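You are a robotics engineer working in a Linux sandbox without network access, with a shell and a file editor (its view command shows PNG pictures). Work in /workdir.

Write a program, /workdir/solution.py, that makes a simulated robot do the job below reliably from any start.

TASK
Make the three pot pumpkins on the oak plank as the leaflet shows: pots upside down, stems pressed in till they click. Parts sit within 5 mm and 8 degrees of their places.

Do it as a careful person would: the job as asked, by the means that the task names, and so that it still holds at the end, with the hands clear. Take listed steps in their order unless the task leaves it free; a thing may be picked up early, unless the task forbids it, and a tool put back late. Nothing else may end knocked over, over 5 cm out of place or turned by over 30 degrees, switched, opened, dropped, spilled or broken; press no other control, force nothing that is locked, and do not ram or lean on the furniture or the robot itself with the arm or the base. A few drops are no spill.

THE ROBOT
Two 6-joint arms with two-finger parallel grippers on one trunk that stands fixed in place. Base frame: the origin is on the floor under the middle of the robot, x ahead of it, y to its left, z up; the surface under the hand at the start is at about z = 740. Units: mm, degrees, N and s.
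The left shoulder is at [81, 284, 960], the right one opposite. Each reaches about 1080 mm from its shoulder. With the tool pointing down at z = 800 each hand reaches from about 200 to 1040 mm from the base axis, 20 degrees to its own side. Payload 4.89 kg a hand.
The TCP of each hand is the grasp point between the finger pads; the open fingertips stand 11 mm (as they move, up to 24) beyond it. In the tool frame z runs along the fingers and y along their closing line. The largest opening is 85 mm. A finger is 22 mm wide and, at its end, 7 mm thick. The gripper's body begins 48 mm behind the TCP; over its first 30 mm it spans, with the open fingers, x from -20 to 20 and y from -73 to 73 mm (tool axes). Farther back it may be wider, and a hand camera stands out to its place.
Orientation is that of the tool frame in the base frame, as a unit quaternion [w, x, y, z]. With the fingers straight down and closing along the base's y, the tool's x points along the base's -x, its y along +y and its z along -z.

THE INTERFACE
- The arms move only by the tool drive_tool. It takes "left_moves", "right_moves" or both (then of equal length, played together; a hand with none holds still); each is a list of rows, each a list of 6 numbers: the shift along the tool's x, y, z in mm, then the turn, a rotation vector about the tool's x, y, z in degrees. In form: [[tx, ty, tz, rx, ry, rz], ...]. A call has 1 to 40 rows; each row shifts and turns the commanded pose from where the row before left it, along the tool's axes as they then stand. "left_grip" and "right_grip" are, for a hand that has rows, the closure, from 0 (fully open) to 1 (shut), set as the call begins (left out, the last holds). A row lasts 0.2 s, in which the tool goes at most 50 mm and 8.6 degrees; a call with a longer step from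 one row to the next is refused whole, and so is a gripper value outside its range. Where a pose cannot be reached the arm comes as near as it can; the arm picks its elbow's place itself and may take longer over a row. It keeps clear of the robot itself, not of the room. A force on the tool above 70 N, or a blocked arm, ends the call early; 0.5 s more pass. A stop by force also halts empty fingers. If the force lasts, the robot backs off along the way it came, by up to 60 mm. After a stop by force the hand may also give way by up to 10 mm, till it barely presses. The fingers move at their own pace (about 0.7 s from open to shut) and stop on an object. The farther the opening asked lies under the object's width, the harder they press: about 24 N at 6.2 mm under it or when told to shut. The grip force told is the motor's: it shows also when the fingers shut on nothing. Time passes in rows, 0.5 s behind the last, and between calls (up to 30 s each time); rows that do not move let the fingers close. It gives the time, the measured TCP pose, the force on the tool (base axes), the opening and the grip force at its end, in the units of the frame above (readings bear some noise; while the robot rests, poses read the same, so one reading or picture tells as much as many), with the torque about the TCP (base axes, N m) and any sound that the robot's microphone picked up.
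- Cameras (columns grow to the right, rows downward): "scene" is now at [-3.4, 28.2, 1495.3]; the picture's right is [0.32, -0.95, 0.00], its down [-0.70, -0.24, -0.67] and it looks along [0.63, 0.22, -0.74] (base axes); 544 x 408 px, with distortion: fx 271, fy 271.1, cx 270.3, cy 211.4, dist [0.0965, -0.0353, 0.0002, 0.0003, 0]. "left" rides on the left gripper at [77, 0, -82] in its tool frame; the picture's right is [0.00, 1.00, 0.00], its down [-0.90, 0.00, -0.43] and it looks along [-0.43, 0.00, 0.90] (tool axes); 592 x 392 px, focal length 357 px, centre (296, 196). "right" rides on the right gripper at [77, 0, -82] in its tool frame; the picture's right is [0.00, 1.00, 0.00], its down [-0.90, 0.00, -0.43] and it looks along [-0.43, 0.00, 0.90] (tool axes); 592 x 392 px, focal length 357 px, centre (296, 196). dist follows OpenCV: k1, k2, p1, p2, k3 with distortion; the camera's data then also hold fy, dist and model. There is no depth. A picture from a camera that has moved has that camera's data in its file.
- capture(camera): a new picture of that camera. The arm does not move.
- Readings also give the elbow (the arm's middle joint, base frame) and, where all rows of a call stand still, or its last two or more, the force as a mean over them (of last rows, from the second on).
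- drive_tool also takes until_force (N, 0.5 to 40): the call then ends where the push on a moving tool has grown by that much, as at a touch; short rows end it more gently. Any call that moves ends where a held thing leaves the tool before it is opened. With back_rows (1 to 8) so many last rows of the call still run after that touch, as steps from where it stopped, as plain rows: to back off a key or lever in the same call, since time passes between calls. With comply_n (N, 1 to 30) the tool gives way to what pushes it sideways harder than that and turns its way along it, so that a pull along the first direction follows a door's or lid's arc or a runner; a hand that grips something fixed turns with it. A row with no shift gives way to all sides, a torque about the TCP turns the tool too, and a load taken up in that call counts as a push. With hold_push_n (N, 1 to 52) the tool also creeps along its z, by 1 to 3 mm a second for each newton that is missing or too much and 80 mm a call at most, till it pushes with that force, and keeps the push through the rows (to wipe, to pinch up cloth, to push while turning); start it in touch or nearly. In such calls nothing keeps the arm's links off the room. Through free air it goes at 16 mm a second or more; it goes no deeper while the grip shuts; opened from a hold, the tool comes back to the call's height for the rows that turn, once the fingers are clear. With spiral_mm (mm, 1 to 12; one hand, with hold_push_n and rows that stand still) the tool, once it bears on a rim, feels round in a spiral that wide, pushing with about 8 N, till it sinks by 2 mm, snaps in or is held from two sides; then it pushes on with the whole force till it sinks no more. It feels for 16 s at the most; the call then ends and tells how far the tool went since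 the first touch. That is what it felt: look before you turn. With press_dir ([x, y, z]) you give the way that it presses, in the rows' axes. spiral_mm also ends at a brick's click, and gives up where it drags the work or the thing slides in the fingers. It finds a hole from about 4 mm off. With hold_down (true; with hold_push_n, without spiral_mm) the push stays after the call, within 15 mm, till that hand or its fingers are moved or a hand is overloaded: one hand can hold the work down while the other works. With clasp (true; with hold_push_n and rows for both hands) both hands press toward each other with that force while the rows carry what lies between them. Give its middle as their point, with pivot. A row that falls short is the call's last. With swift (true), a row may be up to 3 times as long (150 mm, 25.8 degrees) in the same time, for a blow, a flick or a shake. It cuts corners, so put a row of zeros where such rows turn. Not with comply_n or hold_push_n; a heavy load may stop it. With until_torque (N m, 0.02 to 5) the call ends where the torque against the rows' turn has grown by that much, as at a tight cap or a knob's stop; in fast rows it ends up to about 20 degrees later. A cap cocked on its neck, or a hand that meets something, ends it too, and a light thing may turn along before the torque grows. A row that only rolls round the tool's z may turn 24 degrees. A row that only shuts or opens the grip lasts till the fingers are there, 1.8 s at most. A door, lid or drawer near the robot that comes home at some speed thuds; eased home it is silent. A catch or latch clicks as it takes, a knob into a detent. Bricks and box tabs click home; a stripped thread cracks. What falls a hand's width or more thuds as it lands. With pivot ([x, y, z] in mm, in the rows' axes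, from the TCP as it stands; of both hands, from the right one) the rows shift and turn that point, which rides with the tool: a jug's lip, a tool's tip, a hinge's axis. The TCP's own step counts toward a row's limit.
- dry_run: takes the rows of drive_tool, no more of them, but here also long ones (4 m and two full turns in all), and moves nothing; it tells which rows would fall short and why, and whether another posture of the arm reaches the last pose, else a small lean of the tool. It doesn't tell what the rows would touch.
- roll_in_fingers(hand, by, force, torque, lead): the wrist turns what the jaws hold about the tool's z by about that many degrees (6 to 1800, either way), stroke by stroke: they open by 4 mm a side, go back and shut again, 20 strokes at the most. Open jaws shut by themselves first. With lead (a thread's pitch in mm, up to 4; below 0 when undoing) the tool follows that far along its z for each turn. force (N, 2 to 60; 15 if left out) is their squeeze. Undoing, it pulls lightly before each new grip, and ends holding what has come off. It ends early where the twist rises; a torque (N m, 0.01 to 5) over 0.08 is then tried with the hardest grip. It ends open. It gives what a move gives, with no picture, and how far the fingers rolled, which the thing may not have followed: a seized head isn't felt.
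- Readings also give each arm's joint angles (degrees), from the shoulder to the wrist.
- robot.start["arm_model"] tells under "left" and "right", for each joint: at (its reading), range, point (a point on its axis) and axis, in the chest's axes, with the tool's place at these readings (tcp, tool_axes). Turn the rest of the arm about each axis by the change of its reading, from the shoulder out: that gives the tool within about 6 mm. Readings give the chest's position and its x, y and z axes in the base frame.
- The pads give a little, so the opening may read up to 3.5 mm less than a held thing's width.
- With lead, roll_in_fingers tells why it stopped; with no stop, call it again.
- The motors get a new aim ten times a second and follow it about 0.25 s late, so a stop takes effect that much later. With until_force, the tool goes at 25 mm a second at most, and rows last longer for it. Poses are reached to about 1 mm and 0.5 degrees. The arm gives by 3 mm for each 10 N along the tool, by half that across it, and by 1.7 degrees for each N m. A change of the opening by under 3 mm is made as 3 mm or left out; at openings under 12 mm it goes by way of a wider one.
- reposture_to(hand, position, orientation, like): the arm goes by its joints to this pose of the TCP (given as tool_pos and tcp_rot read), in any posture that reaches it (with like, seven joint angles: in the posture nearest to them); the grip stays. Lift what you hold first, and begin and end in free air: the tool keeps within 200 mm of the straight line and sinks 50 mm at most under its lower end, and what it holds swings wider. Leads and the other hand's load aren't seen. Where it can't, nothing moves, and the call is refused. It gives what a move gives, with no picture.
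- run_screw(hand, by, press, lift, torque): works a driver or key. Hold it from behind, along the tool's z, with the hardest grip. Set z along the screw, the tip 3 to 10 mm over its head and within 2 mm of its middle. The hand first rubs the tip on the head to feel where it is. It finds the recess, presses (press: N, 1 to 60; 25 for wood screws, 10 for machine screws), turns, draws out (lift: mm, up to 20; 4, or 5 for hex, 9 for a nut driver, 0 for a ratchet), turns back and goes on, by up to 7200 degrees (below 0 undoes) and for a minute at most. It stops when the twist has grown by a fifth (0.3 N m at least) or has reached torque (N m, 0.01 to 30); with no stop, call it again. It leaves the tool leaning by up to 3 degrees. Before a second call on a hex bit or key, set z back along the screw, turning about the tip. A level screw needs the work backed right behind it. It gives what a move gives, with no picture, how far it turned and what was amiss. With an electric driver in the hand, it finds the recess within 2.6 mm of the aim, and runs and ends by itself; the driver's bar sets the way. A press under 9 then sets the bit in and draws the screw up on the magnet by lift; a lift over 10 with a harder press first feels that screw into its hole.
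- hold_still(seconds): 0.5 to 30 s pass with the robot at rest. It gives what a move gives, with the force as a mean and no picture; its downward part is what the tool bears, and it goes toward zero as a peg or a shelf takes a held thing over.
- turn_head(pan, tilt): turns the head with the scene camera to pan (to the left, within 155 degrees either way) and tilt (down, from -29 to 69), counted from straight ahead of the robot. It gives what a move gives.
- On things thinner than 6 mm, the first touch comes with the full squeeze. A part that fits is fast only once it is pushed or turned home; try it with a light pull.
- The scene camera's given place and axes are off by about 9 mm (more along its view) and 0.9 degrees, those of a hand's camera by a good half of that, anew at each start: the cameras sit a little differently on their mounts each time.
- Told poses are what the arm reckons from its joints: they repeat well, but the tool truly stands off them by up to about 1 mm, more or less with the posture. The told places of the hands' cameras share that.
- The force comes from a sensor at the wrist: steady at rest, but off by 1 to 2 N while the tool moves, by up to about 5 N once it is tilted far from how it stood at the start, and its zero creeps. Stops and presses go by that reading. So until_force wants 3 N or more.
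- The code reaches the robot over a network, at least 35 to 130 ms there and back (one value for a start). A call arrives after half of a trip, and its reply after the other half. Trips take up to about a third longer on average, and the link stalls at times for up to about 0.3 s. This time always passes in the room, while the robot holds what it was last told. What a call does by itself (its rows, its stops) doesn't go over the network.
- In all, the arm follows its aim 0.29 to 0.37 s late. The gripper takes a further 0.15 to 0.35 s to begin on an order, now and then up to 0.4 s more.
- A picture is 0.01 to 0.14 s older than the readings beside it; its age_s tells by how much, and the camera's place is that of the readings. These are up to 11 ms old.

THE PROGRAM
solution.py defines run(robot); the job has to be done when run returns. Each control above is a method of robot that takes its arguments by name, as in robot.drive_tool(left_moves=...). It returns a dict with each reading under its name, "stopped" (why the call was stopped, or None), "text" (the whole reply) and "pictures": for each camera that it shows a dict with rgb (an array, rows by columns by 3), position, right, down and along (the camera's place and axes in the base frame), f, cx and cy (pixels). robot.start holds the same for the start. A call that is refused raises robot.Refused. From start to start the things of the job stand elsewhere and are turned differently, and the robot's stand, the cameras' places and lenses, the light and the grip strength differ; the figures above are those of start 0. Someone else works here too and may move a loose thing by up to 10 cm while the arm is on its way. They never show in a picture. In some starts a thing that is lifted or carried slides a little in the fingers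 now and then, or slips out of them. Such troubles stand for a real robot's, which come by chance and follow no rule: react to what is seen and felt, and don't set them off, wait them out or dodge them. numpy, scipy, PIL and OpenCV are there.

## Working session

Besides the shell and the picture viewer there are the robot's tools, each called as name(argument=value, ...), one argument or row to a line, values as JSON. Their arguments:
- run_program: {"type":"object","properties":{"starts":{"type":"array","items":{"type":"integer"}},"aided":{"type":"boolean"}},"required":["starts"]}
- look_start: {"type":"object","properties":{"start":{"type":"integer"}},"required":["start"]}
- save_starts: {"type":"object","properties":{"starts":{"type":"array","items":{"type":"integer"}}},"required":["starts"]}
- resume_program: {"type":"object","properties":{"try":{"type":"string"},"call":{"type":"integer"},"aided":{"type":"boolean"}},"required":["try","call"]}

Start 0 reads:
clock: 0.0
left_tool_pos: [658.2, 376.8, 1041.1]
left_tcp_rot: [0.0, 0.0, 1.0, 0.0]
left_contact_force: [0.0, 0.0, 0.0]
left_wrist_torque: [0.0, 0.0, 0.0]
left_finger_gap: 85.2
left_grasp_force: 0.1
left_joint angles: [-8.8, 14.0, 0.0, 89.1, 103.1, 90.0, -8.8]
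left_elbow: [163.1, 429.0, 1372.0]
right_tool_pos: [628.3, -149.5, 1044.7]
right_tcp_rot: [0.0, 0.0, 1.0, 0.0]
right_contact_force: [0.0, 0.0, 0.0]
right_wrist_torque: [0.0, 0.0, 0.0]
right_finger_gap: 85.2
right_grasp_force: 0.0
right_joint angles: [13.2, 18.0, 0.0, 83.5, 101.4, 90.0, 13.2]
right_elbow: [186.1, -382.9, 1364.0]
chest position: [-0.0, 0.0, 959.9]
chest axes: [[1.0, -0.0002, 0.0], [0.0002, 1.0, 0.0], [0.0, 0.0, 1.0]]
head pan, tilt: [18.8, 48.0]
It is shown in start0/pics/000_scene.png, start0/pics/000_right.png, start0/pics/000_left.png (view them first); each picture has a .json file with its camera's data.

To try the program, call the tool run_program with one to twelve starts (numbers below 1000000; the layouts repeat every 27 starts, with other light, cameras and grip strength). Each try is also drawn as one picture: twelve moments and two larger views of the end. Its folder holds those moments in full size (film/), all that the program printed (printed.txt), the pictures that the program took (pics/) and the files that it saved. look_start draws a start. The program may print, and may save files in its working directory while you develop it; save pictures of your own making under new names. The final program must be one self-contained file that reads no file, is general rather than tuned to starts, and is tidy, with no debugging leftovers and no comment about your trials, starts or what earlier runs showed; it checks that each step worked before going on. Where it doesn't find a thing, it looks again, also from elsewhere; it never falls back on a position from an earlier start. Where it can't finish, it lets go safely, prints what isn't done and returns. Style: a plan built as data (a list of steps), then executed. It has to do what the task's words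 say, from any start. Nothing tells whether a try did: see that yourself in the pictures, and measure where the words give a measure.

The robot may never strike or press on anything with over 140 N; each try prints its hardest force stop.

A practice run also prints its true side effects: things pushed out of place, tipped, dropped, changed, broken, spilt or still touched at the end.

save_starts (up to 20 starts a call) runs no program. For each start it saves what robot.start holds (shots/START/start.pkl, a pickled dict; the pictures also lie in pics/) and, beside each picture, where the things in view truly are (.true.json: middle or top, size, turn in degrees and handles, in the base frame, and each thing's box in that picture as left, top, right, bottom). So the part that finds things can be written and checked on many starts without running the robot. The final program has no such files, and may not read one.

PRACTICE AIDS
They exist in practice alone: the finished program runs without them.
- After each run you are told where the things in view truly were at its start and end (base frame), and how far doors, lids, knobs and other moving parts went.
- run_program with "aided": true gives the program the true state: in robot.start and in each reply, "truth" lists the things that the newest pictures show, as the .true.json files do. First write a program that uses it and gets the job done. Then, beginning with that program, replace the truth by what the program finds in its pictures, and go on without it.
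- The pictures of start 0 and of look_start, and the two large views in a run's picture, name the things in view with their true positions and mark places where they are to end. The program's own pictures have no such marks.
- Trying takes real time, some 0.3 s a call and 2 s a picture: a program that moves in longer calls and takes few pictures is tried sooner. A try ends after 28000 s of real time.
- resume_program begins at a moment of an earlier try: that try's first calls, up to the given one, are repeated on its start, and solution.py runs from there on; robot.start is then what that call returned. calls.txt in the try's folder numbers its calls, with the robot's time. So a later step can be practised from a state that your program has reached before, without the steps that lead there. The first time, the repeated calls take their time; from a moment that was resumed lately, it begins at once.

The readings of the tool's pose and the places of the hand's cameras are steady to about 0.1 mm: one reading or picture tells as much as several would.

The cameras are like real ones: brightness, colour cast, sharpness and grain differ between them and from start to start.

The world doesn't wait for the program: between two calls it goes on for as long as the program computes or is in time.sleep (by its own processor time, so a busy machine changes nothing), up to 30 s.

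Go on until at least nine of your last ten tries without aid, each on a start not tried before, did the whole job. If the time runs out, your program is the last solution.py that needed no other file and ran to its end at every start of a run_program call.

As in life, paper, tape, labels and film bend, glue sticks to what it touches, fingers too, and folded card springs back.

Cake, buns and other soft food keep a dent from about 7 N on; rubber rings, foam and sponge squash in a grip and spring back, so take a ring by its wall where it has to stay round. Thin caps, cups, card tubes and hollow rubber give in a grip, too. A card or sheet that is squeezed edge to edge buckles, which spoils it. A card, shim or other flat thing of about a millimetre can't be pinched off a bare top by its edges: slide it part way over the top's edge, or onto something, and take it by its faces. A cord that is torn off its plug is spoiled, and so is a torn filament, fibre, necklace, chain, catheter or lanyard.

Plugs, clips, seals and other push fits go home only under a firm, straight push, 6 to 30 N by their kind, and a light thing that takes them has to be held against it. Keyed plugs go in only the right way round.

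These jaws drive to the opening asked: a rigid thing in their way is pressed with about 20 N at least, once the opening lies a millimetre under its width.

```bash
cd /workdir; ls -laR . | head -50; cat start0/pics/*.json; nproc; python3 -V
```

```text
.:
total 16
drwxr-xr-x  4 agent agent 4096 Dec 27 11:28 .
drwxr-xr-x 22 root  root  4096 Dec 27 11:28 ..
drwxr-xr-x  2 agent agent 4096 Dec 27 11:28 pics
drwxr-xr-x  3 agent agent 4096 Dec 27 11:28 start0

./pics:
total 8
drwxr-xr-x 2 agent agent 4096 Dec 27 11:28 .
drwxr-xr-x 4 agent agent 4096 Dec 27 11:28 ..

./start0:
total 12
drwxr-xr-x 3 agent agent 4096 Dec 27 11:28 .
drwxr-xr-x 4 agent agent 4096 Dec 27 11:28 ..
drwxr-xr-x 2 agent agent 4096 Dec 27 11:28 pics

./start0/pics:
total 1000
drwxr-xr-x 2 agent agent   4096 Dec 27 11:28 .
drwxr-xr-x 3 agent agent   4096 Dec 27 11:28 ..
-rw-r--r-- 1 agent agent    193 Jan  1  1970 000_left.json
-rw-r--r-- 1 agent agent 333396 Jan  1  1970 000_left.png
-rw-r--r-- 1 agent agent    196 Jan  1  1970 000_right.json
-rw-r--r-- 1 agent agent 314533 Jan  1  1970 000_right.png
-rw-r--r-- 1 agent agent    271 Jan  1  1970 000_scene.json
-rw-r--r-- 1 agent agent 349035 Jan  1  1970 000_scene.png
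{"position": [581.0, 376.7, 1122.6], "right": [0.0021, 1.0, -0.0007], "down": [0.9033, -0.0015, 0.429], "along": [0.429, -0.0014, -0.9033], "f": 357.2, "cx": 296.0, "cy": 196.0, "age_s": 0.026}{"position": [552.0, -149.2, 1126.0], "right": [0.0021, 1.0, -0.0006], "down": [0.9032, -0.0016, 0.4292], "along": [0.4292, -0.0014, -0.9032], "f": 357.2, "cx": 296.0, "cy": 196.0, "age_s": 0.043}{"position": [-3.4, 28.2, 1495.3], "right": [0.3223, -0.9466, 0.0], "down": [-0.7039, -0.2396, -0.6687], "along": [0.633, 0.2155, -0.7435], "f": 271.0, "cx": 270.3, "cy": 211.4, "fy": 271.1, "dist": [0.0965, -0.0353, 0.0002, 0.0003, 0], "model": "radial", "age_s": 0.025}2
Python 3.13.15
```

View /workdir/start0/pics/000_scene.png

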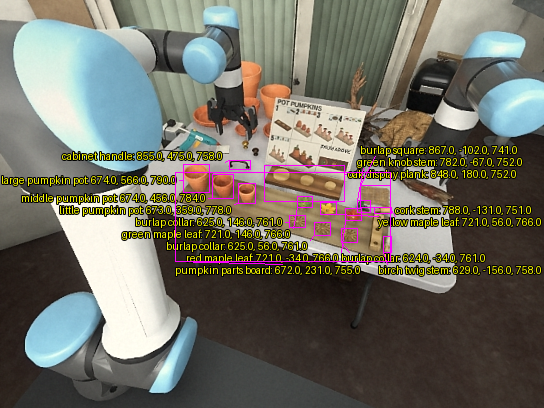

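View /workdir/start0/pics/000_right.png

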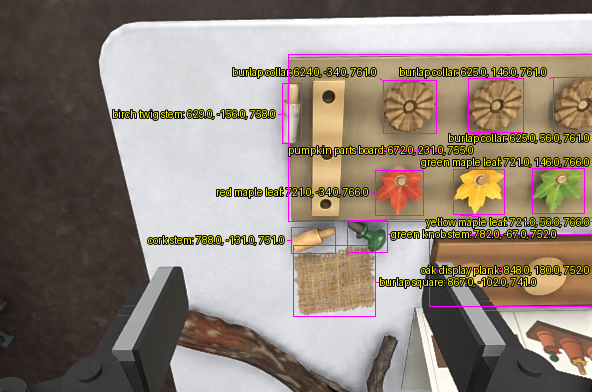

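View /workdir/start0/pics/000_left.png

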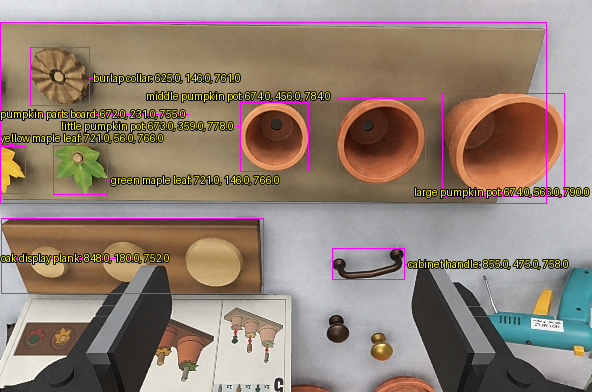

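save_starts(
  starts=[0,1,2,3,4,5,6,7,8,9,10,11,12,13],
)

```text
shots/0: start.pkl, pics/000_scene.true.json, pics/000_right.true.json, pics/000_left.true.json
shots/1: start.pkl, pics/000_scene.true.json, pics/000_right.true.json, pics/000_left.true.json
shots/2: start.pkl, pics/000_scene.true.json, pics/000_right.true.json, pics/000_left.true.json
shots/3: start.pkl, pics/000_scene.true.json, pics/000_right.true.json, pics/000_left.true.json
shots/4: start.pkl, pics/000_scene.true.json, pics/000_right.true.json, pics/000_left.true.json
shots/5: start.pkl, pics/000_scene.true.json, pics/000_right.true.json, pics/000_left.true.json
shots/6: start.pkl, pics/000_scene.true.json, pics/000_right.true.json, pics/000_left.true.json
shots/7: start.pkl, pics/000_scene.true.json, pics/000_right.true.json, pics/000_left.true.json
shots/8: start.pkl, pics/000_scene.true.json, pics/000_right.true.json, pics/000_left.true.json
shots/9: start.pkl, pics/000_scene.true.json, pics/000_right.true.json, pics/000_left.true.json
shots/10: start.pkl, pics/000_scene.true.json, pics/000_right.true.json, pics/000_left.true.json
shots/11: start.pkl, pics/000_scene.true.json, pics/000_right.true.json, pics/000_left.true.json
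shots/12: start.pkl, pics/000_scene.true.json, pics/000_right.true.json, pics/000_left.true.json
shots/13: start.pkl, pics/000_scene.true.json, pics/000_right.true.json, pics/000_left.true.json
```

look_start(
  start=1,
)

```text
clock: 0.0
left_tool_pos: [662.9, 326.9, 982.8]
left_tcp_rot: [0.0, 0.0, 1.0, 0.0]
left_contact_force: [0.0, 0.0, 0.0]
left_wrist_torque: [0.0, 0.0, 0.0]
left_finger_gap: 85.2
left_grasp_force: 0.1
left_joint angles: [-3.9, 17.6, 0.0, 93.3, 111.0, 90.0, -4.0]
left_elbow: [189.0, 422.0, 1365.1]
right_tool_pos: [529.9, -183.2, 1004.0]
right_tcp_rot: [0.0, 0.0, 1.0, 0.0]
right_contact_force: [0.0, 0.0, 0.0]
right_wrist_torque: [0.0, 0.0, 0.0]
right_finger_gap: 85.2
right_grasp_force: 0.0
right_joint angles: [12.0, 5.6, 0.0, 104.8, 110.5, 90.0, 12.0]
right_elbow: [98.9, -405.1, 1383.0]
chest position: [0.1, 0.0, 959.9]
chest axes: [[1.0, -0.0002, 0.0], [0.0002, 1.0, 0.0], [0.0, 0.0, 1.0]]
head pan, tilt: [-2.0, 40.2]
pictures: runs/002_start1/pics/000_scene.png, runs/002_start1/pics/000_right.png, runs/002_start1/pics/000_left.png
```

```bash
cd /workdir; ls -R shots/0; cat shots/0/pics/000_scene.true.json; echo; python3 -c "
import pickle
d=pickle.load(open('shots/0/start.pkl','rb'))
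for k,v in d.items():
    if k=='pictures':
        for c,p in v.items(): print(c,{a:(b if a!='rgb' else b.shape) for a,b in p.items()})
    else: print(k,repr(v))
"
```

```text
shots/0:
pics
start.pkl

shots/0/pics:
000_left.json
000_left.png
000_left.true.json
000_right.json
000_right.png
000_right.true.json
000_scene.json
000_scene.png
000_scene.true.json
{"time_s": 0.0, "things": [{"name": "oak display plank", "centre": [848.0, 180.0, 752.0], "size": [310.0, 105.0, 25.0], "yaw": -90.0, "tilt": 0, "foot_top_z": [740.0, 765.0], "box": [264, 165, 344, 201]}, {"name": "large pumpkin pot", "centre": [674.0, 566.0, 790.0], "size": [92.0, 92.0, 82.0], "yaw": -90.0, "tilt": 180, "foot_top_z": [749.0, 831.0], "box": [183, 164, 209, 192]}, {"name": "burlap collar", "centre": [625.0, 146.0, 761.0], "size": [52.0, 52.0, 8.0], "yaw": -90.0, "tilt": 0, "foot_top_z": [757.0, 765.0], "box": [289, 215, 305, 227]}, {"name": "green maple leaf", "centre": [721.0, 146.0, 766.0], "size": [55.0, 55.0, 6.0], "yaw": -90.0, "tilt": 0, "foot_top_z": [763.0, 770.0], "box": [297, 196, 312, 207]}, {"name": "middle pumpkin pot", "centre": [674.0, 456.0, 784.0], "size": [78.0, 78.0, 70.0], "yaw": -90.0, "tilt": 180, "foot_top_z": [749.0, 819.0], "box": [212, 174, 233, 198]}, {"name": "burlap collar", "centre": [625.0, 56.0, 761.0], "size": [52.0, 52.0, 8.0], "yaw": -90.0, "tilt": 0, "foot_top_z": [757.0, 765.0], "box": [314, 222, 330, 235]}, {"name": "yellow maple leaf", "centre": [721.0, 56.0, 766.0], "size": [55.0, 55.0, 6.0], "yaw": -90.0, "tilt": 0, "foot_top_z": [763.0, 770.0], "box": [320, 202, 336, 214]}, {"name": "little pumpkin pot", "centre": [673.0, 359.0, 778.0], "size": [64.0, 64.0, 58.0], "yaw": -90.0, "tilt": 180, "foot_top_z": [749.0, 807.0], "box": [238, 183, 255, 203]}, {"name":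 "burlap collar", "centre": [624.0, -34.0, 761.0], "size": [52.0, 52.0, 8.0], "yaw": -90.0, "tilt": 0, "foot_top_z": [757.0, 765.0], "box": [341, 228, 357, 242]}, {"name": "red maple leaf", "centre": [721.0, -34.0, 766.0], "size": [55.0, 55.0, 6.0], "yaw": -90.0, "tilt": 0, "foot_top_z": [763.0, 770.0], "box": [345, 208, 361, 220]}, {"name": "birch twig stem", "centre": [629.0, -156.0, 758.0], "size": [22.0, 19.0, 60.0], "yaw": 60.0, "tilt": 97, "foot_top_z": [741.0, 774.0], "box": [383, 236, 391, 252]}, {"name": "cork stem", "centre": [788.0, -131.0, 751.0], "size": [22.0, 21.0, 54.0], "yaw": -157.0, "tilt": 90, "foot_top_z": [740.0, 762.0], "box": [374, 207, 391, 213]}, {"name": "green knob stem", "centre": [782.0, -67.0, 752.0], "size": [32.0, 32.0, 52.0], "yaw": -84.0, "tilt": 78, "foot_top_z": [729.0, 775.0], "box": [357, 200, 370, 212]}, {"name": "pumpkin parts board", "centre": [672.0, 231.0, 755.0], "size": [780.0, 190.0, 31.0], "yaw": -90.0, "tilt": 0, "foot_top_z": [740.0, 771.0], "box": [175, 172, 390, 261]}, {"name": "cabinet handle", "centre": [855.0, 475.0, 758.0], "size": [94.0, 18.0, 38.0], "yaw": -78.0, "tilt": 0, "foot_top_z": [739.0, 778.0], "box": [229, 160, 250, 169]}, {"name": "burlap square", "centre": [867.0, -102.0, 741.0], "corners": [[928.0, -150.0, 741.0], [914.0, -42.0, 741.0], [805.0, -52.0, 740.0], [820.0, -161.0, 740.0]], "top_z": 741.0, "own_corners": [[805.0, -52.0, 740.0], [820.0, -161.0, 740.0], [928.0, -150.0, 741.0], [914.0, -42.0, 741.0]], "lies_open": 1.0, "box": [360, 185, 390, 207]}]}
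stopped None
text 'clock: 0.0\nleft_tool_pos: [658.2, 376.8, 1041.1]\nleft_tcp_rot: [0.0, 0.0, 1.0, 0.0]\nleft_contact_force: [0.0, 0.0, 0.0]\nleft_wrist_torque: [0.0, 0.0, 0.0]\nleft_finger_gap: 85.2\nleft_grasp_force: 0.1\nleft_joint angles: [-8.8, 14.0, 0.0, 89.1, 103.1, 90.0, -8.8]\nleft_elbow: [163.1, 429.0, 1372.0]\nright_tool_pos: [628.3, -149.5, 1044.7]\nright_tcp_rot: [0.0, 0.0, 1.0, 0.0]\nright_contact_force: [0.0, 0.0, 0.0]\nright_wrist_torque: [0.0, 0.0, 0.0]\nright_finger_gap: 85.2\nright_grasp_force: 0.0\nright_joint angles: [13.2, 18.0, 0.0, 83.5, 101.4, 90.0, 13.2]\nright_elbow: [186.1, -382.9, 1364.0]\nchest position: [-0.0, 0.0, 959.9]\nchest axes: [[1.0, -0.0002, 0.0], [0.0002, 1.0, 0.0], [0.0, 0.0, 1.0]]\nhead pan, tilt: [18.8, 48.0]'
clock 0.0
left_tool_pos [658.2, 376.8, 1041.1]
left_tcp_rot [0.0, 0.0, 1.0, 0.0]
left_contact_force [0.0, 0.0, 0.0]
left_wrist_torque [0.0, 0.0, 0.0]
left_finger_gap 85.2
left_grasp_force 0.1
left_joint angles [-8.8, 14.0, 0.0, 89.1, 103.1, 90.0, -8.8]
left_elbow [163.1, 429.0, 1372.0]
right_tool_pos [628.3, -149.5, 1044.7]
right_tcp_rot [0.0, 0.0, 1.0, 0.0]
right_contact_force [0.0, 0.0, 0.0]
right_wrist_torque [0.0, 0.0, 0.0]
right_finger_gap 85.2
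right_grasp_force 0.0
right_joint angles [13.2, 18.0, 0.0, 83.5, 101.4, 90.0, 13.2]
right_elbow [186.1, -382.9, 1364.0]
chest position [-0.0, 0.0, 959.9]
chest axes [[1.0, -0.0002, 0.0], [0.0002, 1.0, 0.0], [0.0, 0.0, 1.0]]
head pan, tilt [18.8, 48.0]
scene {'position': array([  -3.4,   28.2, 1495.3]), 'right': array([ 0.3223, -0.9466,  0.    ]), 'down': array([-0.7039, -0.2396, -0.6687]), 'along': array([ 0.633 ,  0.2155, -0.7435]), 'f': 271.0, 'cx': 270.3, 'cy': 211.4, 'fy': 271.1, 'dist': array([ 0.0965, -0.0353,  0.0002,  0.0003,  0.    ]), 'model': 'radial', 'age_s': 0.025, 'rgb': (408, 544, 3)}
right {'position': array([ 552. , -149.2, 1126. ]), 'right': array([ 2.1e-03,  1.0e+00, -6.0e-04]), 'down': array([ 0.9032, -0.0016,  0.4292]), 'along': array([ 0.4292, -0.0014, -0.9032]), 'f': 357.2, 'cx': 296.0, 'cy': 196.0, 'age_s': 0.043, 'rgb': (392, 592, 3)}
left {'position': array([ 581. ,  376.7, 1122.6]), 'right': array([ 2.1e-03,  1.0e+00, -7.0e-04]), 'down': array([ 0.9033, -0.0015,  0.429 ]), 'along': array([ 0.429 , -0.0014, -0.9033]), 'f': 357.2, 'cx': 296.0, 'cy': 196.0, 'age_s': 0.026, 'rgb': (392, 592, 3)}
arm_model {'left': {'at': [-8.8, 14.01, 0.0, 89.14, 103.12, 90.02, -8.81], 'range': [[-170.0, 170.0], [-95.0, 112.0], [0.0, 0.0], [2.0, 164.0], [-66.0, 273.0], [-170.0, 170.0], [-175.0, 175.0]], 'point': [[60.0, 420.0, 0.0], [81.1, 283.6, 0.0], [81.1, 283.6, 0.0], [162.8, 428.8, 412.4], [540.0, 487.2, 323.2], [559.4, 361.7, 323.2], [658.2, 377.0, 223.2]], 'axis': [[0.0, 0.0, -1.0], [-0.1529, 0.9882, 0.0], [0.0, 0.0, 0.0], [-0.1529, 0.9882, 0.0], [0.1529, -0.9882, 0.0], [0.9882, 0.1529, -0.0004], [0.0004, -0.0002, 1.0]], 'slides': [False, False, False, False, False, False, False], 'tcp': [658.1, 377.0, 81.1], 'tool_axes': [[-1.0, 0.0002, 0.0004], [0.0002, 1.0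, 0.0002], [-0.0004, 0.0002, -1.0]]}, 'right': {'at': [13.17, 17.96, 0.0, 83.46, 101.39, 89.97, 13.16], 'range': [[-170.0, 170.0], [-95.0, 112.0], [0.0, 0.0], [2.0, 164.0], [-66.0, 273.0], [-170.0, 170.0], [-175.0, 175.0]], 'point': [[60.0, -420.0, 0.0], [28.6, -285.6, 0.0], [28.6, -285.6, 0.0], [186.0, -383.3, 404.3], [560.1, -295.8, 326.7], [531.2, -172.2, 326.7], [628.5, -149.3, 226.7]], 'axis': [[0.0, 0.0, 1.0], [-0.2278, 0.9737, 0.0], [0.0, 0.0, 0.0], [-0.2278, 0.9737, 0.0], [0.2278, -0.9737, 0.0], [-0.9737, -0.2278, 0.0004], [-0.0005, 0.0004, -1.0]], 'slides': [False, False, False, False, False, False, False], 'tcp': [628.5, -149.3, 84.6], 'tool_axes': [[-1.0, -0.0001, 0.0005], [-0.0001, 1.0, 0.0004], [-0.0005, 0.0004, -1.0]]}}
```

View /workdir/runs/002_start1/pics/000_scene.png

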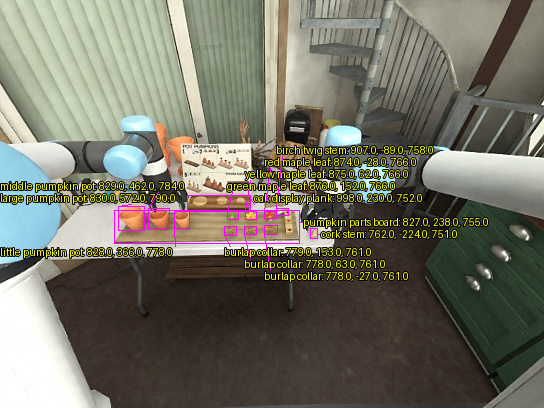

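save_starts(
  starts=[14,15,16,17,18,19,20,21,22,23,24,25,26],
)

```text
shots/14: start.pkl, pics/000_scene.true.json, pics/000_right.true.json, pics/000_left.true.json
shots/15: start.pkl, pics/000_scene.true.json, pics/000_right.true.json, pics/000_left.true.json
shots/16: start.pkl, pics/000_scene.true.json, pics/000_right.true.json, pics/000_left.true.json
shots/17: start.pkl, pics/000_scene.true.json, pics/000_right.true.json, pics/000_left.true.json
shots/18: start.pkl, pics/000_scene.true.json, pics/000_right.true.json, pics/000_left.true.json
shots/19: start.pkl, pics/000_scene.true.json, pics/000_right.true.json, pics/000_left.true.json
shots/20: start.pkl, pics/000_scene.true.json, pics/000_right.true.json, pics/000_left.true.json
shots/21: start.pkl, pics/000_scene.true.json, pics/000_right.true.json, pics/000_left.true.json
shots/22: start.pkl, pics/000_scene.true.json, pics/000_right.true.json, pics/000_left.true.json
shots/23: start.pkl, pics/000_scene.true.json, pics/000_right.true.json, pics/000_left.true.json
shots/24: start.pkl, pics/000_scene.true.json, pics/000_right.true.json, pics/000_left.true.json
shots/25: start.pkl, pics/000_scene.true.json, pics/000_right.true.json, pics/000_left.true.json
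shots/26: start.pkl, pics/000_scene.true.json, pics/000_right.true.json, pics/000_left.true.json
```

```bash
cd /workdir; cat > tab.py <<'E'
import json,pickle,glob
for s in range(27):
    th={}
    for c in ['scene','left','right']:
        for t in json.load(open(f'shots/{s}/pics/000_{c}.true.json'))['things']:
            th[(t['name'],tuple(t['centre']))]=t
    d=pickle.load(open(f'shots/{s}/start.pkl','rb'))
    print('==',s,d['left_tool_pos'],d['right_tool_pos'],d['text'].split('\n')[-1], d['chest position'])
    for k in sorted(th):
        t=th[k]
        if 'collar' in k[0] or 'square' in k[0]: continue
        print('   ',t['name'][:14],[int(x) for x in t['centre']],t.get('yaw'),t.get('tilt'), end=';')
    print()
E
python3 tab.py
```

```text
== 0 [658.2, 376.8, 1041.1] [628.3, -149.5, 1044.7] head pan, tilt: [18.8, 48.0] [-0.0, 0.0, 959.9]
    birch twig ste [629, -156, 758] 60.0 97;    cabinet handle [855, 475, 758] -78.0 0;    cork stem [788, -131, 751] -157.0 90;    green knob ste [782, -67, 752] -84.0 78;    green maple le [721, 146, 766] -90.0 0;    large pumpkin  [674, 566, 790] -90.0 180;    little pumpkin [673, 359, 778] -90.0 180;    middle pumpkin [674, 456, 784] -90.0 180;    oak display pl [848, 180, 752] -90.0 0;    pumpkin parts  [672, 231, 755] -90.0 0;    red maple leaf [721, -34, 766] -90.0 0;    yellow maple l [721, 56, 766] -90.0 0;
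== 1 [662.9, 326.9, 982.8] [529.9, -183.2, 1004.0] head pan, tilt: [-2.0, 40.2] [0.1, 0.0, 959.9]
    birch twig ste [907, -89, 758] -153.0 91;    cork stem [762, -224, 751] -112.0 90;    green knob ste [843, -237, 752] -104.0 78;    green maple le [876, 152, 766] -90.0 0;    large pumpkin  [830, 572, 790] -90.0 180;    little pumpkin [828, 366, 778] -90.0 180;    middle pumpkin [829, 462, 784] -90.0 180;    oak display pl [998, 230, 752] -90.0 0;    pumpkin parts  [827, 238, 755] -90.0 0;    red maple leaf [874, -28, 766] -90.0 0;    yellow maple l [875, 62, 766] -90.0 0;
== 2 [667.9, 389.9, 1089.9] [651.3, -224.5, 1033.7] head pan, tilt: [10.1, 49.3] [0.1, 0.1, 960.0]
    birch twig ste [513, -222, 749] 91.0 88;    cabinet handle [805, 475, 758] -78.0 0;    cork stem [607, -247, 751] 108.0 90;    green knob ste [702, -284, 752] -129.0 78;    green maple le [668, 107, 766] -89.0 0;    large pumpkin  [609, 526, 790] -89.0 180;    little pumpkin [613, 319, 778] -89.0 180;    middle pumpkin [611, 416, 784] -89.0 180;    oak display pl [798, 180, 752] -90.0 0;    pumpkin parts  [616, 191, 755] -89.0 0;    red maple leaf [672, -73, 766] -89.0 0;    yellow maple l [670, 17, 766] -89.0 0;
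== 3 [658.3, 261.3, 1027.4] [694.5, -312.2, 1025.3] head pan, tilt: [2.6, 47.4] [-0.1, -0.1, 959.9]
    birch twig ste [759, -154, 750] -18.0 87;    cabinet handle [805, 375, 758] -78.0 0;    cork stem [585, -369, 751] -88.0 90;    green knob ste [532, -349, 752] 14.0 78;    green maple le [674, -5, 766] -90.0 0;    large pumpkin  [625, 415, 790] -90.0 180;    little pumpkin [625, 208, 778] -90.0 180;    middle pumpkin [625, 305, 784] -90.0 180;    oak display pl [794, 90, 752] -91.0 0;    pumpkin parts  [625, 80, 755] -90.0 0;    red maple leaf [674, -185, 766] -90.0 0;    yellow maple l [674, -95, 766] -90.0 0;
== 4 [647.4, 287.4, 1068.7] [519.9, -208.7, 1012.8] head pan, tilt: [10.3, 45.8] [-0.1, -0.0, 959.8]
    birch twig ste [628, -247, 749] 92.0 93;    cabinet handle [855, 475, 758] -78.0 0;    cork stem [706, -152, 760] 80.0 90;    green knob ste [817, -127, 752] -107.0 79;    green maple le [719, 81, 766] -91.0 0;    large pumpkin  [677, 501, 790] -91.0 180;    little pumpkin [673, 295, 778] -91.0 180;    middle pumpkin [675, 391, 784] -91.0 180;    oak display pl [848, 180, 752] -90.0 0;    pot pumpkin le [1002, 195, 860] -90.0 0;    pumpkin parts  [671, 167, 755] -91.0 0;    red maple leaf [716, -99, 766] -91.0 0;    yellow maple l [718, -9, 766] -91.0 0;
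== 5 [669.0, 301.1, 994.5] [527.1, -190.7, 1082.4] head pan, tilt: [4.3, 41.9] [-0.0, -0.2, 959.9]
    birch twig ste [729, -338, 749] 71.0 87;    cabinet handle [1005, 375, 758] -78.0 0;    cork stem [933, -165, 751] -17.0 90;    green knob ste [697, -53, 752] 157.0 78;    green maple le [874, -5, 766] -90.0 0;    large pumpkin  [825, 415, 790] -90.0 180;    little pumpkin [825, 208, 778] -90.0 180;    middle pumpkin [825, 305, 784] -90.0 180;    oak display pl [998, 80, 752] -90.0 0;    pumpkin parts  [825, 80, 755] -90.0 0;    red maple leaf [874, -185, 766] -90.0 0;    yellow maple l [874, -95, 766] -90.0 0;
== 6 [577.6, 200.8, 1019.2] [625.1, -412.1, 1004.8] head pan, tilt: [3.8, 46.6] [-0.0, 0.1, 960.0]
    birch twig ste [753, -182, 750] -56.0 95;    cabinet handle [805, 375, 758] -78.0 0;    cork stem [739, -239, 751] 169.0 90;    green knob ste [677, -384, 752] -113.0 78;    green maple le [671, -23, 766] -89.0 0;    large pumpkin  [615, 396, 790] -89.0 180;    little pumpkin [619, 189, 778] -89.0 180;    middle pumpkin [617, 286, 784] -89.0 180;    oak display pl [793, 82, 752] -91.0 0;    pumpkin parts  [621, 61, 755] -89.0 0;    red maple leaf [674, -203, 766] -89.0 0;    yellow maple l [673, -113, 766] -89.0 0;
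== 7 [652.6, 329.2, 1012.9] [706.4, -205.7, 987.6] head pan, tilt: [18.2, 44.1] [0.0, -0.0, 960.0]
    birch twig ste [835, -176, 749] 87.0 88;    cabinet handle [955, 525, 758] -78.0 0;    cork stem [678, -154, 758] 12.0 107;    green knob ste [894, -70, 752] -19.0 78;    green maple le [817, 152, 766] -92.0 0;    large pumpkin  [783, 573, 790] -92.0 180;    little pumpkin [775, 366, 778] -92.0 180;    middle pumpkin [779, 463, 784] -92.0 180;    oak display pl [948, 230, 752] -90.0 0;    pumpkin parts  [771, 238, 755] -92.0 0;    red maple leaf [811, -28, 766] -92.0 0;    yellow maple l [814, 62, 766] -92.0 0;
== 8 [498.4, 338.9, 985.2] [550.0, -105.2, 1027.1] head pan, tilt: [9.9, 43.7] [-0.2, -0.1, 960.0]
    birch twig ste [666, -100, 749] 22.0 87;    cork stem [837, -156, 751] 154.0 90;    green knob ste [868, 2, 752] 101.0 78;    green maple le [801, 229, 766] -90.0 0;    large pumpkin  [753, 649, 790] -90.0 180;    little pumpkin [752, 442, 778] -90.0 180;    middle pumpkin [752, 539, 784] -90.0 180;    oak display pl [948, 280, 752] -90.0 0;    pumpkin parts  [752, 314, 755] -90.0 0;    red maple leaf [801, 49, 766] -90.0 0;    yellow maple l [801, 139, 766] -90.0 0;
== 9 [611.0, 285.4, 1085.1] [650.6, -237.6, 1079.4] head pan, tilt: [6.8, 45.5] [-0.1, 0.1, 959.9]
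    birch twig ste [765, -243, 749] 51.0 87;    cabinet handle [855, 475, 758] -78.0 0;    cork stem [705, -266, 751] 50.0 90;    green knob ste [575, -239, 752] -164.0 78;    green maple le [717, 98, 766] -89.0 0;    large pumpkin  [661, 517, 790] -89.0 180;    little pumpkin [664, 310, 778] -89.0 180;    middle pumpkin [663, 407, 784] -89.0 180;    oak display pl [848, 180, 752] -90.0 0;    pumpkin parts  [666, 182, 755] -89.0 0;    red maple leaf [721, -82, 766] -89.0 0;    yellow maple l [719, 8, 766] -89.0 0;
== 10 [687.6, 320.1, 1056.1] [546.4, -126.6, 1062.6] head pan, tilt: [10.6, 44.1] [-0.1, 0.1, 960.0]
    birch twig ste [682, -179, 749] -46.0 87;    cabinet handle [905, 525, 758] -78.0 0;    cork stem [625, -197, 751] 131.0 90;    green knob ste [796, -234, 752] -19.0 78;    green maple le [768, 153, 766] -89.0 0;    large pumpkin  [711, 572, 790] -89.0 180;    little pumpkin [715, 365, 778] -89.0 180;    middle pumpkin [713, 462, 784] -89.0 180;    oak display pl [898, 230, 752] -90.0 0;    pot pumpkin le [1052, 245, 860] -90.0 0;    pumpkin parts  [717, 237, 755] -89.0 0;    red maple leaf [772, -27, 766] -89.0 0;    yellow maple l [770, 63, 766] -89.0 0;
== 11 [524.2, 196.8, 1089.0] [569.3, -204.5, 989.6] head pan, tilt: [0.0, 35.9] [-0.1, 0.2, 959.7]
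    birch twig ste [589, -38, 749] -108.0 91;    cork stem [609, -191, 751] -155.0 90;    green knob ste [873, -93, 752] 17.0 78;    green maple le [774, 45, 766] -90.0 0;    large pumpkin  [725, 465, 790] -90.0 180;    little pumpkin [725, 258, 778] -90.0 180;    middle pumpkin [725, 355, 784] -90.0 180;    oak display pl [898, 130, 752] -90.0 0;    pumpkin parts  [725, 130, 755] -90.0 0;    red maple leaf [774, -135, 766] -90.0 0;    yellow maple l [774, -45, 766] -90.0 0;
== 12 [607.9, 282.8, 1034.4] [556.8, -207.5, 998.1] head pan, tilt: [7.7, 45.3] [-0.1, -0.0, 960.1]
    birch twig ste [756, -207, 749] -107.0 87;    cabinet handle [905, 475, 758] -78.0 0;    cork stem [812, -199, 751] -65.0 90;    green knob ste [703, -184, 755] -10.0 87;    green maple le [775, 141, 766] -91.0 0;    large pumpkin  [733, 562, 790] -91.0 180;    little pumpkin [729, 355, 778] -91.0 180;    middle pumpkin [731, 452, 784] -91.0 180;    oak display pl [898, 180, 752] -90.0 0;    pumpkin parts  [727, 227, 755] -91.0 0;    red maple leaf [772, -39, 766] -91.0 0;    yellow maple l [773, 51, 766] -91.0 0;
== 13 [584.1, 410.0, 1036.6] [575.3, -172.2, 982.6] head pan, tilt: [7.5, 33.2] [-0.1, 0.0, 960.0]
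    birch twig ste [689, -169, 749] 77.0 91;    cork stem [889, -144, 751] -25.0 90;    green knob ste [871, -105, 755] -81.0 86;    green maple le [812, 173, 766] -92.0 0;    large pumpkin  [773, 595, 790] -92.0 180;    little pumpkin [768, 388, 778] -92.0 180;    middle pumpkin [771, 485, 784] -92.0 180;    oak display pl [941, 241, 752] -91.0 0;    pumpkin parts  [765, 260, 755] -92.0 0;    red maple leaf [807, -6, 766] -92.0 0;    yellow maple l [809, 83, 766] -92.0 0;
== 14 [529.8, 295.0, 1084.7] [650.5, -314.8, 996.2] head pan, tilt: [7.8, 44.3] [0.1, 0.0, 960.1]
    birch twig ste [876, -292, 749] -120.0 87;    cork stem [889, -151, 751] 11.0 90;    green knob ste [645, -218, 752] -176.0 78;    green maple le [825, 81, 766] -88.0 0;    large pumpkin  [763, 500, 790] -88.0 180;    little pumpkin [769, 293, 778] -88.0 180;    middle pumpkin [766, 390, 784] -88.0 180;    oak display pl [948, 130, 752] -90.0 0;    pumpkin parts  [773, 165, 755] -88.0 0;    red maple leaf [830, -99, 766] -88.0 0;    yellow maple l [828, -9, 766] -88.0 0;
== 15 [666.6, 210.0, 1042.2] [524.5, -198.3, 984.2] head pan, tilt: [9.6, 42.7] [-0.1, 0.1, 960.1]
    birch twig ste [878, -298, 749] 17.0 88;    cork stem [700, -70, 751] 146.0 90;    green knob ste [743, -291, 752] 4.0 78;    green maple le [877, 64, 766] -90.0 0;    large pumpkin  [827, 484, 790] -90.0 180;    little pumpkin [827, 277, 778] -90.0 180;    middle pumpkin [827, 374, 784] -90.0 180;    oak display pl [998, 130, 752] -90.0 0;    pumpkin parts  [827, 149, 755] -90.0 0;    red maple leaf [877, -116, 766] -90.0 0;    yellow maple l [877, -26, 766] -90.0 0;
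== 16 [537.5, 158.5, 1084.5] [661.9, -281.1, 1040.9] head pan, tilt: [3.9, 46.8] [0.1, 0.1, 960.0]
    birch twig ste [680, -315, 749] 104.0 93;    cork stem [612, -358, 751] -132.0 90;    green knob ste [630, -282, 761] 22.0 78;    green maple le [664, 13, 766] -92.0 0;    large pumpkin  [627, 434, 790] -92.0 180;    little pumpkin [621, 228, 778] -92.0 180;    long palm husk [1030, -265, 753] -137.0 2;    middle pumpkin [623, 325, 784] -92.0 180;    oak display pl [798, 80, 752] -90.0 0;    pumpkin parts  [617, 100, 755] -92.0 0;    red maple leaf [659, -167, 766] -92.0 0;    yellow maple l [662, -77, 766] -92.0 0;
== 17 [532.3, 176.1, 1026.8] [602.8, -331.0, 1065.6] head pan, tilt: [0.6, 46.8] [-0.1, -0.0, 960.0]
    birch twig ste [573, -357, 749] -107.0 91;    cabinet handle [805, 375, 758] -78.0 0;    cork stem [748, -252, 751] 35.0 90;    green knob ste [666, -347, 755] -171.0 87;    green maple le [666, -20, 766] -89.0 0;    large pumpkin  [610, 399, 790] -89.0 180;    little pumpkin [613, 192, 778] -89.0 180;    middle pumpkin [612, 289, 784] -89.0 180;    oak display pl [790, 85, 752] -88.0 0;    pumpkin parts  [615, 64, 755] -89.0 0;    red maple leaf [668, -200, 766] -89.0 0;    yellow maple l [667, -110, 766] -89.0 0;
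== 18 [608.9, 251.0, 1001.4] [650.1, -281.8, 1080.7] head pan, tilt: [7.2, 43.7] [0.1, -0.1, 959.9]
    birch twig ste [651, -206, 749] -161.0 88;    cork stem [899, -58, 751] -42.0 91;    green knob ste [834, -287, 752] 101.0 78;    green maple le [818, 78, 766] -89.0 0;    large pumpkin  [765, 498, 790] -89.0 180;    little pumpkin [766, 291, 778] -89.0 180;    middle pumpkin [766, 388, 784] -89.0 180;    oak display pl [948, 180, 752] -90.0 0;    pumpkin parts  [768, 163, 755] -89.0 0;    red maple leaf [820, -102, 766] -89.0 0;    yellow maple l [819, -12, 766] -89.0 0;
== 19 [529.3, 302.7, 996.0] [579.6, -173.9, 1028.7] head pan, tilt: [16.2, 37.0] [0.1, -0.1, 960.1]
    birch twig ste [655, 83, 749] -14.0 88;    cork stem [645, -19, 751] -128.0 89;    green knob ste [695, -236, 752] -27.0 78;    green maple le [824, 102, 766] -89.0 0;    large pumpkin  [767, 521, 790] -89.0 180;    little pumpkin [771, 314, 778] -89.0 180;    middle pumpkin [769, 411, 784] -89.0 180;    oak display pl [948, 180, 752] -90.0 0;    pumpkin parts  [773, 186, 755] -89.0 0;    red maple leaf [827, -78, 766] -89.0 0;    yellow maple l [826, 12, 766] -89.0 0;
== 20 [705.1, 371.1, 1002.5] [687.6, -176.2, 999.5] head pan, tilt: [14.0, 47.8] [-0.1, 0.1, 960.0]
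    birch twig ste [563, -51, 749] 11.0 88;    cabinet handle [855, 525, 758] -78.0 0;    cork stem [806, -126, 751] 160.0 90;    green knob ste [567, -105, 752] 154.0 78;    green maple le [724, 145, 766] -90.0 0;    large pumpkin  [675, 565, 790] -90.0 180;    little pumpkin [675, 358, 778] -90.0 180;    middle pumpkin [675, 455, 784] -90.0 180;    oak display pl [848, 230, 752] -90.0 0;    pumpkin parts  [675, 230, 755] -90.0 0;    red maple leaf [724, -35, 766] -90.0 0;    yellow maple l [724, 55, 766] -90.0 0;
== 21 [626.3, 320.2, 1088.6] [588.8, -279.5, 1084.1] head pan, tilt: [9.9, 49.2] [-0.1, -0.2, 960.0]
    birch twig ste [759, -93, 750] 113.0 90;    cabinet handle [805, 475, 758] -78.0 0;    cork stem [724, -174, 753] -76.0 74;    green knob ste [513, -244, 755] 50.0 88;    green maple le [656, 72, 766] -90.0 0;    large pumpkin  [608, 492, 790] -90.0 180;    little pumpkin [607, 285, 778] -90.0 180;    middle pumpkin [608, 382, 784] -90.0 180;    oak display pl [794, 186, 752] -91.0 0;    pot pumpkin le [952, 195, 860] -90.0 0;    pumpkin parts  [607, 157, 755] -90.0 0;    red maple leaf [655, -108, 766] -90.0 0;    yellow maple l [655, -18, 766] -90.0 0;
== 22 [672.3, 319.1, 1086.6] [690.3, -241.9, 1036.6] head pan, tilt: [16.0, 43.0] [-0.0, -0.0, 960.1]
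    birch twig ste [837, -68, 749] -9.0 88;    cork stem [607, 53, 753] 62.0 96;    green knob ste [724, -186, 755] -2.0 88;    green maple le [769, 141, 766] -90.0 0;    large pumpkin  [722, 561, 790] -90.0 180;    little pumpkin [720, 354, 778] -90.0 180;    middle pumpkin [721, 451, 784] -90.0 180;    oak display pl [891, 285, 752] 88.0 0;    pumpkin parts  [720, 226, 755] -90.0 0;    red maple leaf [768, -39, 766] -90.0 0;    yellow maple l [768, 51, 766] -90.0 0;
== 23 [529.1, 279.7, 1058.8] [533.1, -173.5, 1043.8] head pan, tilt: [4.3, 47.1] [0.0, -0.2, 960.1]
    birch twig ste [528, -285, 749] 91.0 91;    cabinet handle [805, 425, 758] -78.0 0;    cork stem [731, -232, 753] -93.0 72;    green knob ste [734, -77, 752] 57.0 78;    green maple le [664, 41, 766] -90.0 0;    large pumpkin  [618, 462, 790] -90.0 180;    little pumpkin [616, 255, 778] -90.0 180;    middle pumpkin [617, 352, 784] -90.0 180;    oak display pl [798, 130, 752] -90.0 0;    pumpkin parts  [615, 127, 755] -90.0 0;    red maple leaf [663, -139, 766] -90.0 0;    yellow maple l [663, -49, 766] -90.0 0;
== 24 [660.1, 366.1, 1019.4] [619.2, -159.9, 1006.5] head pan, tilt: [10.8, 43.3] [-0.1, 0.0, 960.0]
    birch twig ste [772, -189, 749] 127.0 87;    cabinet handle [905, 525, 758] -78.0 0;    cork stem [860, -53, 751] -24.0 92;    green knob ste [827, -131, 755] 102.0 88;    green maple le [774, 145, 766] -90.0 0;    large pumpkin  [725, 565, 790] -90.0 180;    little pumpkin [725, 358, 778] -90.0 180;    middle pumpkin [725, 455, 784] -90.0 180;    oak display pl [898, 230, 752] -90.0 0;    pumpkin parts  [725, 230, 755] -90.0 0;    red maple leaf [774, -35, 766] -90.0 0;    yellow maple l [774, 55, 766] -90.0 0;
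== 25 [533.8, 170.2, 1021.0] [524.8, -196.4, 1005.3] head pan, tilt: [4.6, 48.3] [0.0, -0.0, 959.9]
    birch twig ste [718, -238, 758] -54.0 91;    cork stem [506, -172, 753] -128.0 74;    green knob ste [679, -307, 752] -109.0 78;    green maple le [674, 45, 766] -90.0 0;    large pumpkin  [625, 465, 790] -90.0 180;    little pumpkin [625, 258, 778] -90.0 180;    middle pumpkin [625, 355, 784] -90.0 180;    oak display pl [798, 130, 752] -90.0 0;    pumpkin parts  [625, 130, 755] -90.0 0;    red maple leaf [674, -135, 766] -90.0 0;    yellow maple l [674, -45, 766] -90.0 0;
== 26 [577.8, 207.5, 1057.2] [622.7, -205.3, 1038.9] head pan, tilt: [9.4, 41.5] [-0.1, 0.0, 960.0]
    birch twig ste [705, -101, 749] -119.0 97;    cork stem [827, -252, 751] 88.0 90;    green knob ste [907, -234, 752] -131.0 78;    green maple le [880, 102, 766] -90.0 0;    large pumpkin  [831, 522, 790] -90.0 180;    little pumpkin [831, 315, 778] -90.0 180;    middle pumpkin [831, 412, 784] -90.0 180;    oak display pl [998, 180, 752] -90.0 0;    pumpkin parts  [831, 187, 755] -90.0 0;    red maple leaf [880, -78, 766] -90.0 0;    yellow maple l [880, 12, 766] -90.0 0;
```

```bash
cd /workdir; python3 -c "
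import json,glob
seen={}
for f in glob.glob('shots/*/pics/*.true.json'):
    for t in json.load(open(f))['things']:
        seen.setdefault(t['name'],t)
for k,t in seen.items(): print(k,{a:b for a,b in t.items() if a!='box'})
"
python3 -c "
from PIL import Image
ims=[Image.open(f'shots/{s}/pics/000_right.png') for s in [0,7,13,21]]
W=Image.new('RGB',(592*2,392*2))
for i,m in enumerate(ims): W.paste(m,((i%2)*592,(i//2)*392))
W.save('pics/a.png')
Image.open('shots/0/pics/000_scene.png').crop((170,80,410,270)).resize((1200,950),Image.LANCZOS).save('pics/b.png')
"
```

```text
oak display plank {'name': 'oak display plank', 'centre': [794.0, 90.0, 752.0], 'size': [310.0, 105.0, 25.0], 'yaw': -91.0, 'tilt': 0, 'foot_top_z': [740.0, 765.0]}
large pumpkin pot {'name': 'large pumpkin pot', 'centre': [625.0, 415.0, 790.0], 'size': [92.0, 92.0, 82.0], 'yaw': -90.0, 'tilt': 180, 'foot_top_z': [749.0, 831.0]}
burlap collar {'name': 'burlap collar', 'centre': [578.0, -5.0, 761.0], 'size': [52.0, 52.0, 8.0], 'yaw': -90.0, 'tilt': 0, 'foot_top_z': [757.0, 765.0]}
green maple leaf {'name': 'green maple leaf', 'centre': [674.0, -5.0, 766.0], 'size': [55.0, 55.0, 6.0], 'yaw': -90.0, 'tilt': 0, 'foot_top_z': [763.0, 770.0]}
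middle pumpkin pot {'name': 'middle pumpkin pot', 'centre': [625.0, 305.0, 784.0], 'size': [78.0, 78.0, 70.0], 'yaw': -90.0, 'tilt': 180, 'foot_top_z': [749.0, 819.0]}
yellow maple leaf {'name': 'yellow maple leaf', 'centre': [674.0, -95.0, 766.0], 'size': [55.0, 55.0, 6.0], 'yaw': -90.0, 'tilt': 0, 'foot_top_z': [763.0, 770.0]}
little pumpkin pot {'name': 'little pumpkin pot', 'centre': [625.0, 208.0, 778.0], 'size': [64.0, 64.0, 58.0], 'yaw': -90.0, 'tilt': 180, 'foot_top_z': [749.0, 807.0]}
red maple leaf {'name': 'red maple leaf', 'centre': [674.0, -185.0, 766.0], 'size': [55.0, 55.0, 6.0], 'yaw': -90.0, 'tilt': 0, 'foot_top_z': [763.0, 770.0]}
birch twig stem {'name': 'birch twig stem', 'centre': [759.0, -154.0, 750.0], 'size': [22.0, 19.0, 60.0], 'yaw': -18.0, 'tilt': 87, 'foot_top_z': [735.0, 764.0]}
cork stem {'name': 'cork stem', 'centre': [585.0, -369.0, 751.0], 'size': [22.0, 21.0, 54.0], 'yaw': -88.0, 'tilt': 90, 'foot_top_z': [740.0, 761.0]}
green knob stem {'name': 'green knob stem', 'centre': [532.0, -349.0, 752.0], 'size': [32.0, 32.0, 52.0], 'yaw': 14.0, 'tilt': 78, 'foot_top_z': [729.0, 775.0]}
cabinet handle {'name': 'cabinet handle', 'centre': [805.0, 375.0, 758.0], 'size': [94.0, 18.0, 38.0], 'yaw': -78.0, 'tilt': 0, 'foot_top_z': [739.0, 778.0]}
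burlap square {'name': 'burlap square', 'centre': [817.0, -202.0, 741.0], 'corners': [[878.0, -250.0, 741.0], [864.0, -142.0, 741.0], [755.0, -152.0, 740.0], [770.0, -261.0, 740.0]], 'top_z': 741.0, 'own_corners': [[755.0, -152.0, 740.0], [770.0, -261.0, 740.0], [878.0, -250.0, 741.0], [864.0, -142.0, 741.0]], 'lies_open': 1.0}
pumpkin parts board {'name': 'pumpkin parts board', 'centre': [625.0, 80.0, 755.0], 'size': [780.0, 190.0, 31.0], 'yaw': -90.0, 'tilt': 0, 'foot_top_z': [740.0, 771.0]}
pot pumpkin leaflet {'name': 'pot pumpkin leaflet', 'centre': [952.0, 195.0, 860.0], 'size': [360.0, 178.0, 239.0], 'yaw': -90.0, 'tilt': 0, 'foot_top_z': [740.0, 979.0]}
long palm husk {'name': 'long palm husk', 'centre': [1030.0, -265.0, 753.0], 'size': [539.0, 103.0, 32.0], 'yaw': -137.0, 'tilt': 2, 'foot_top_z': [728.0, 777.0]}
```

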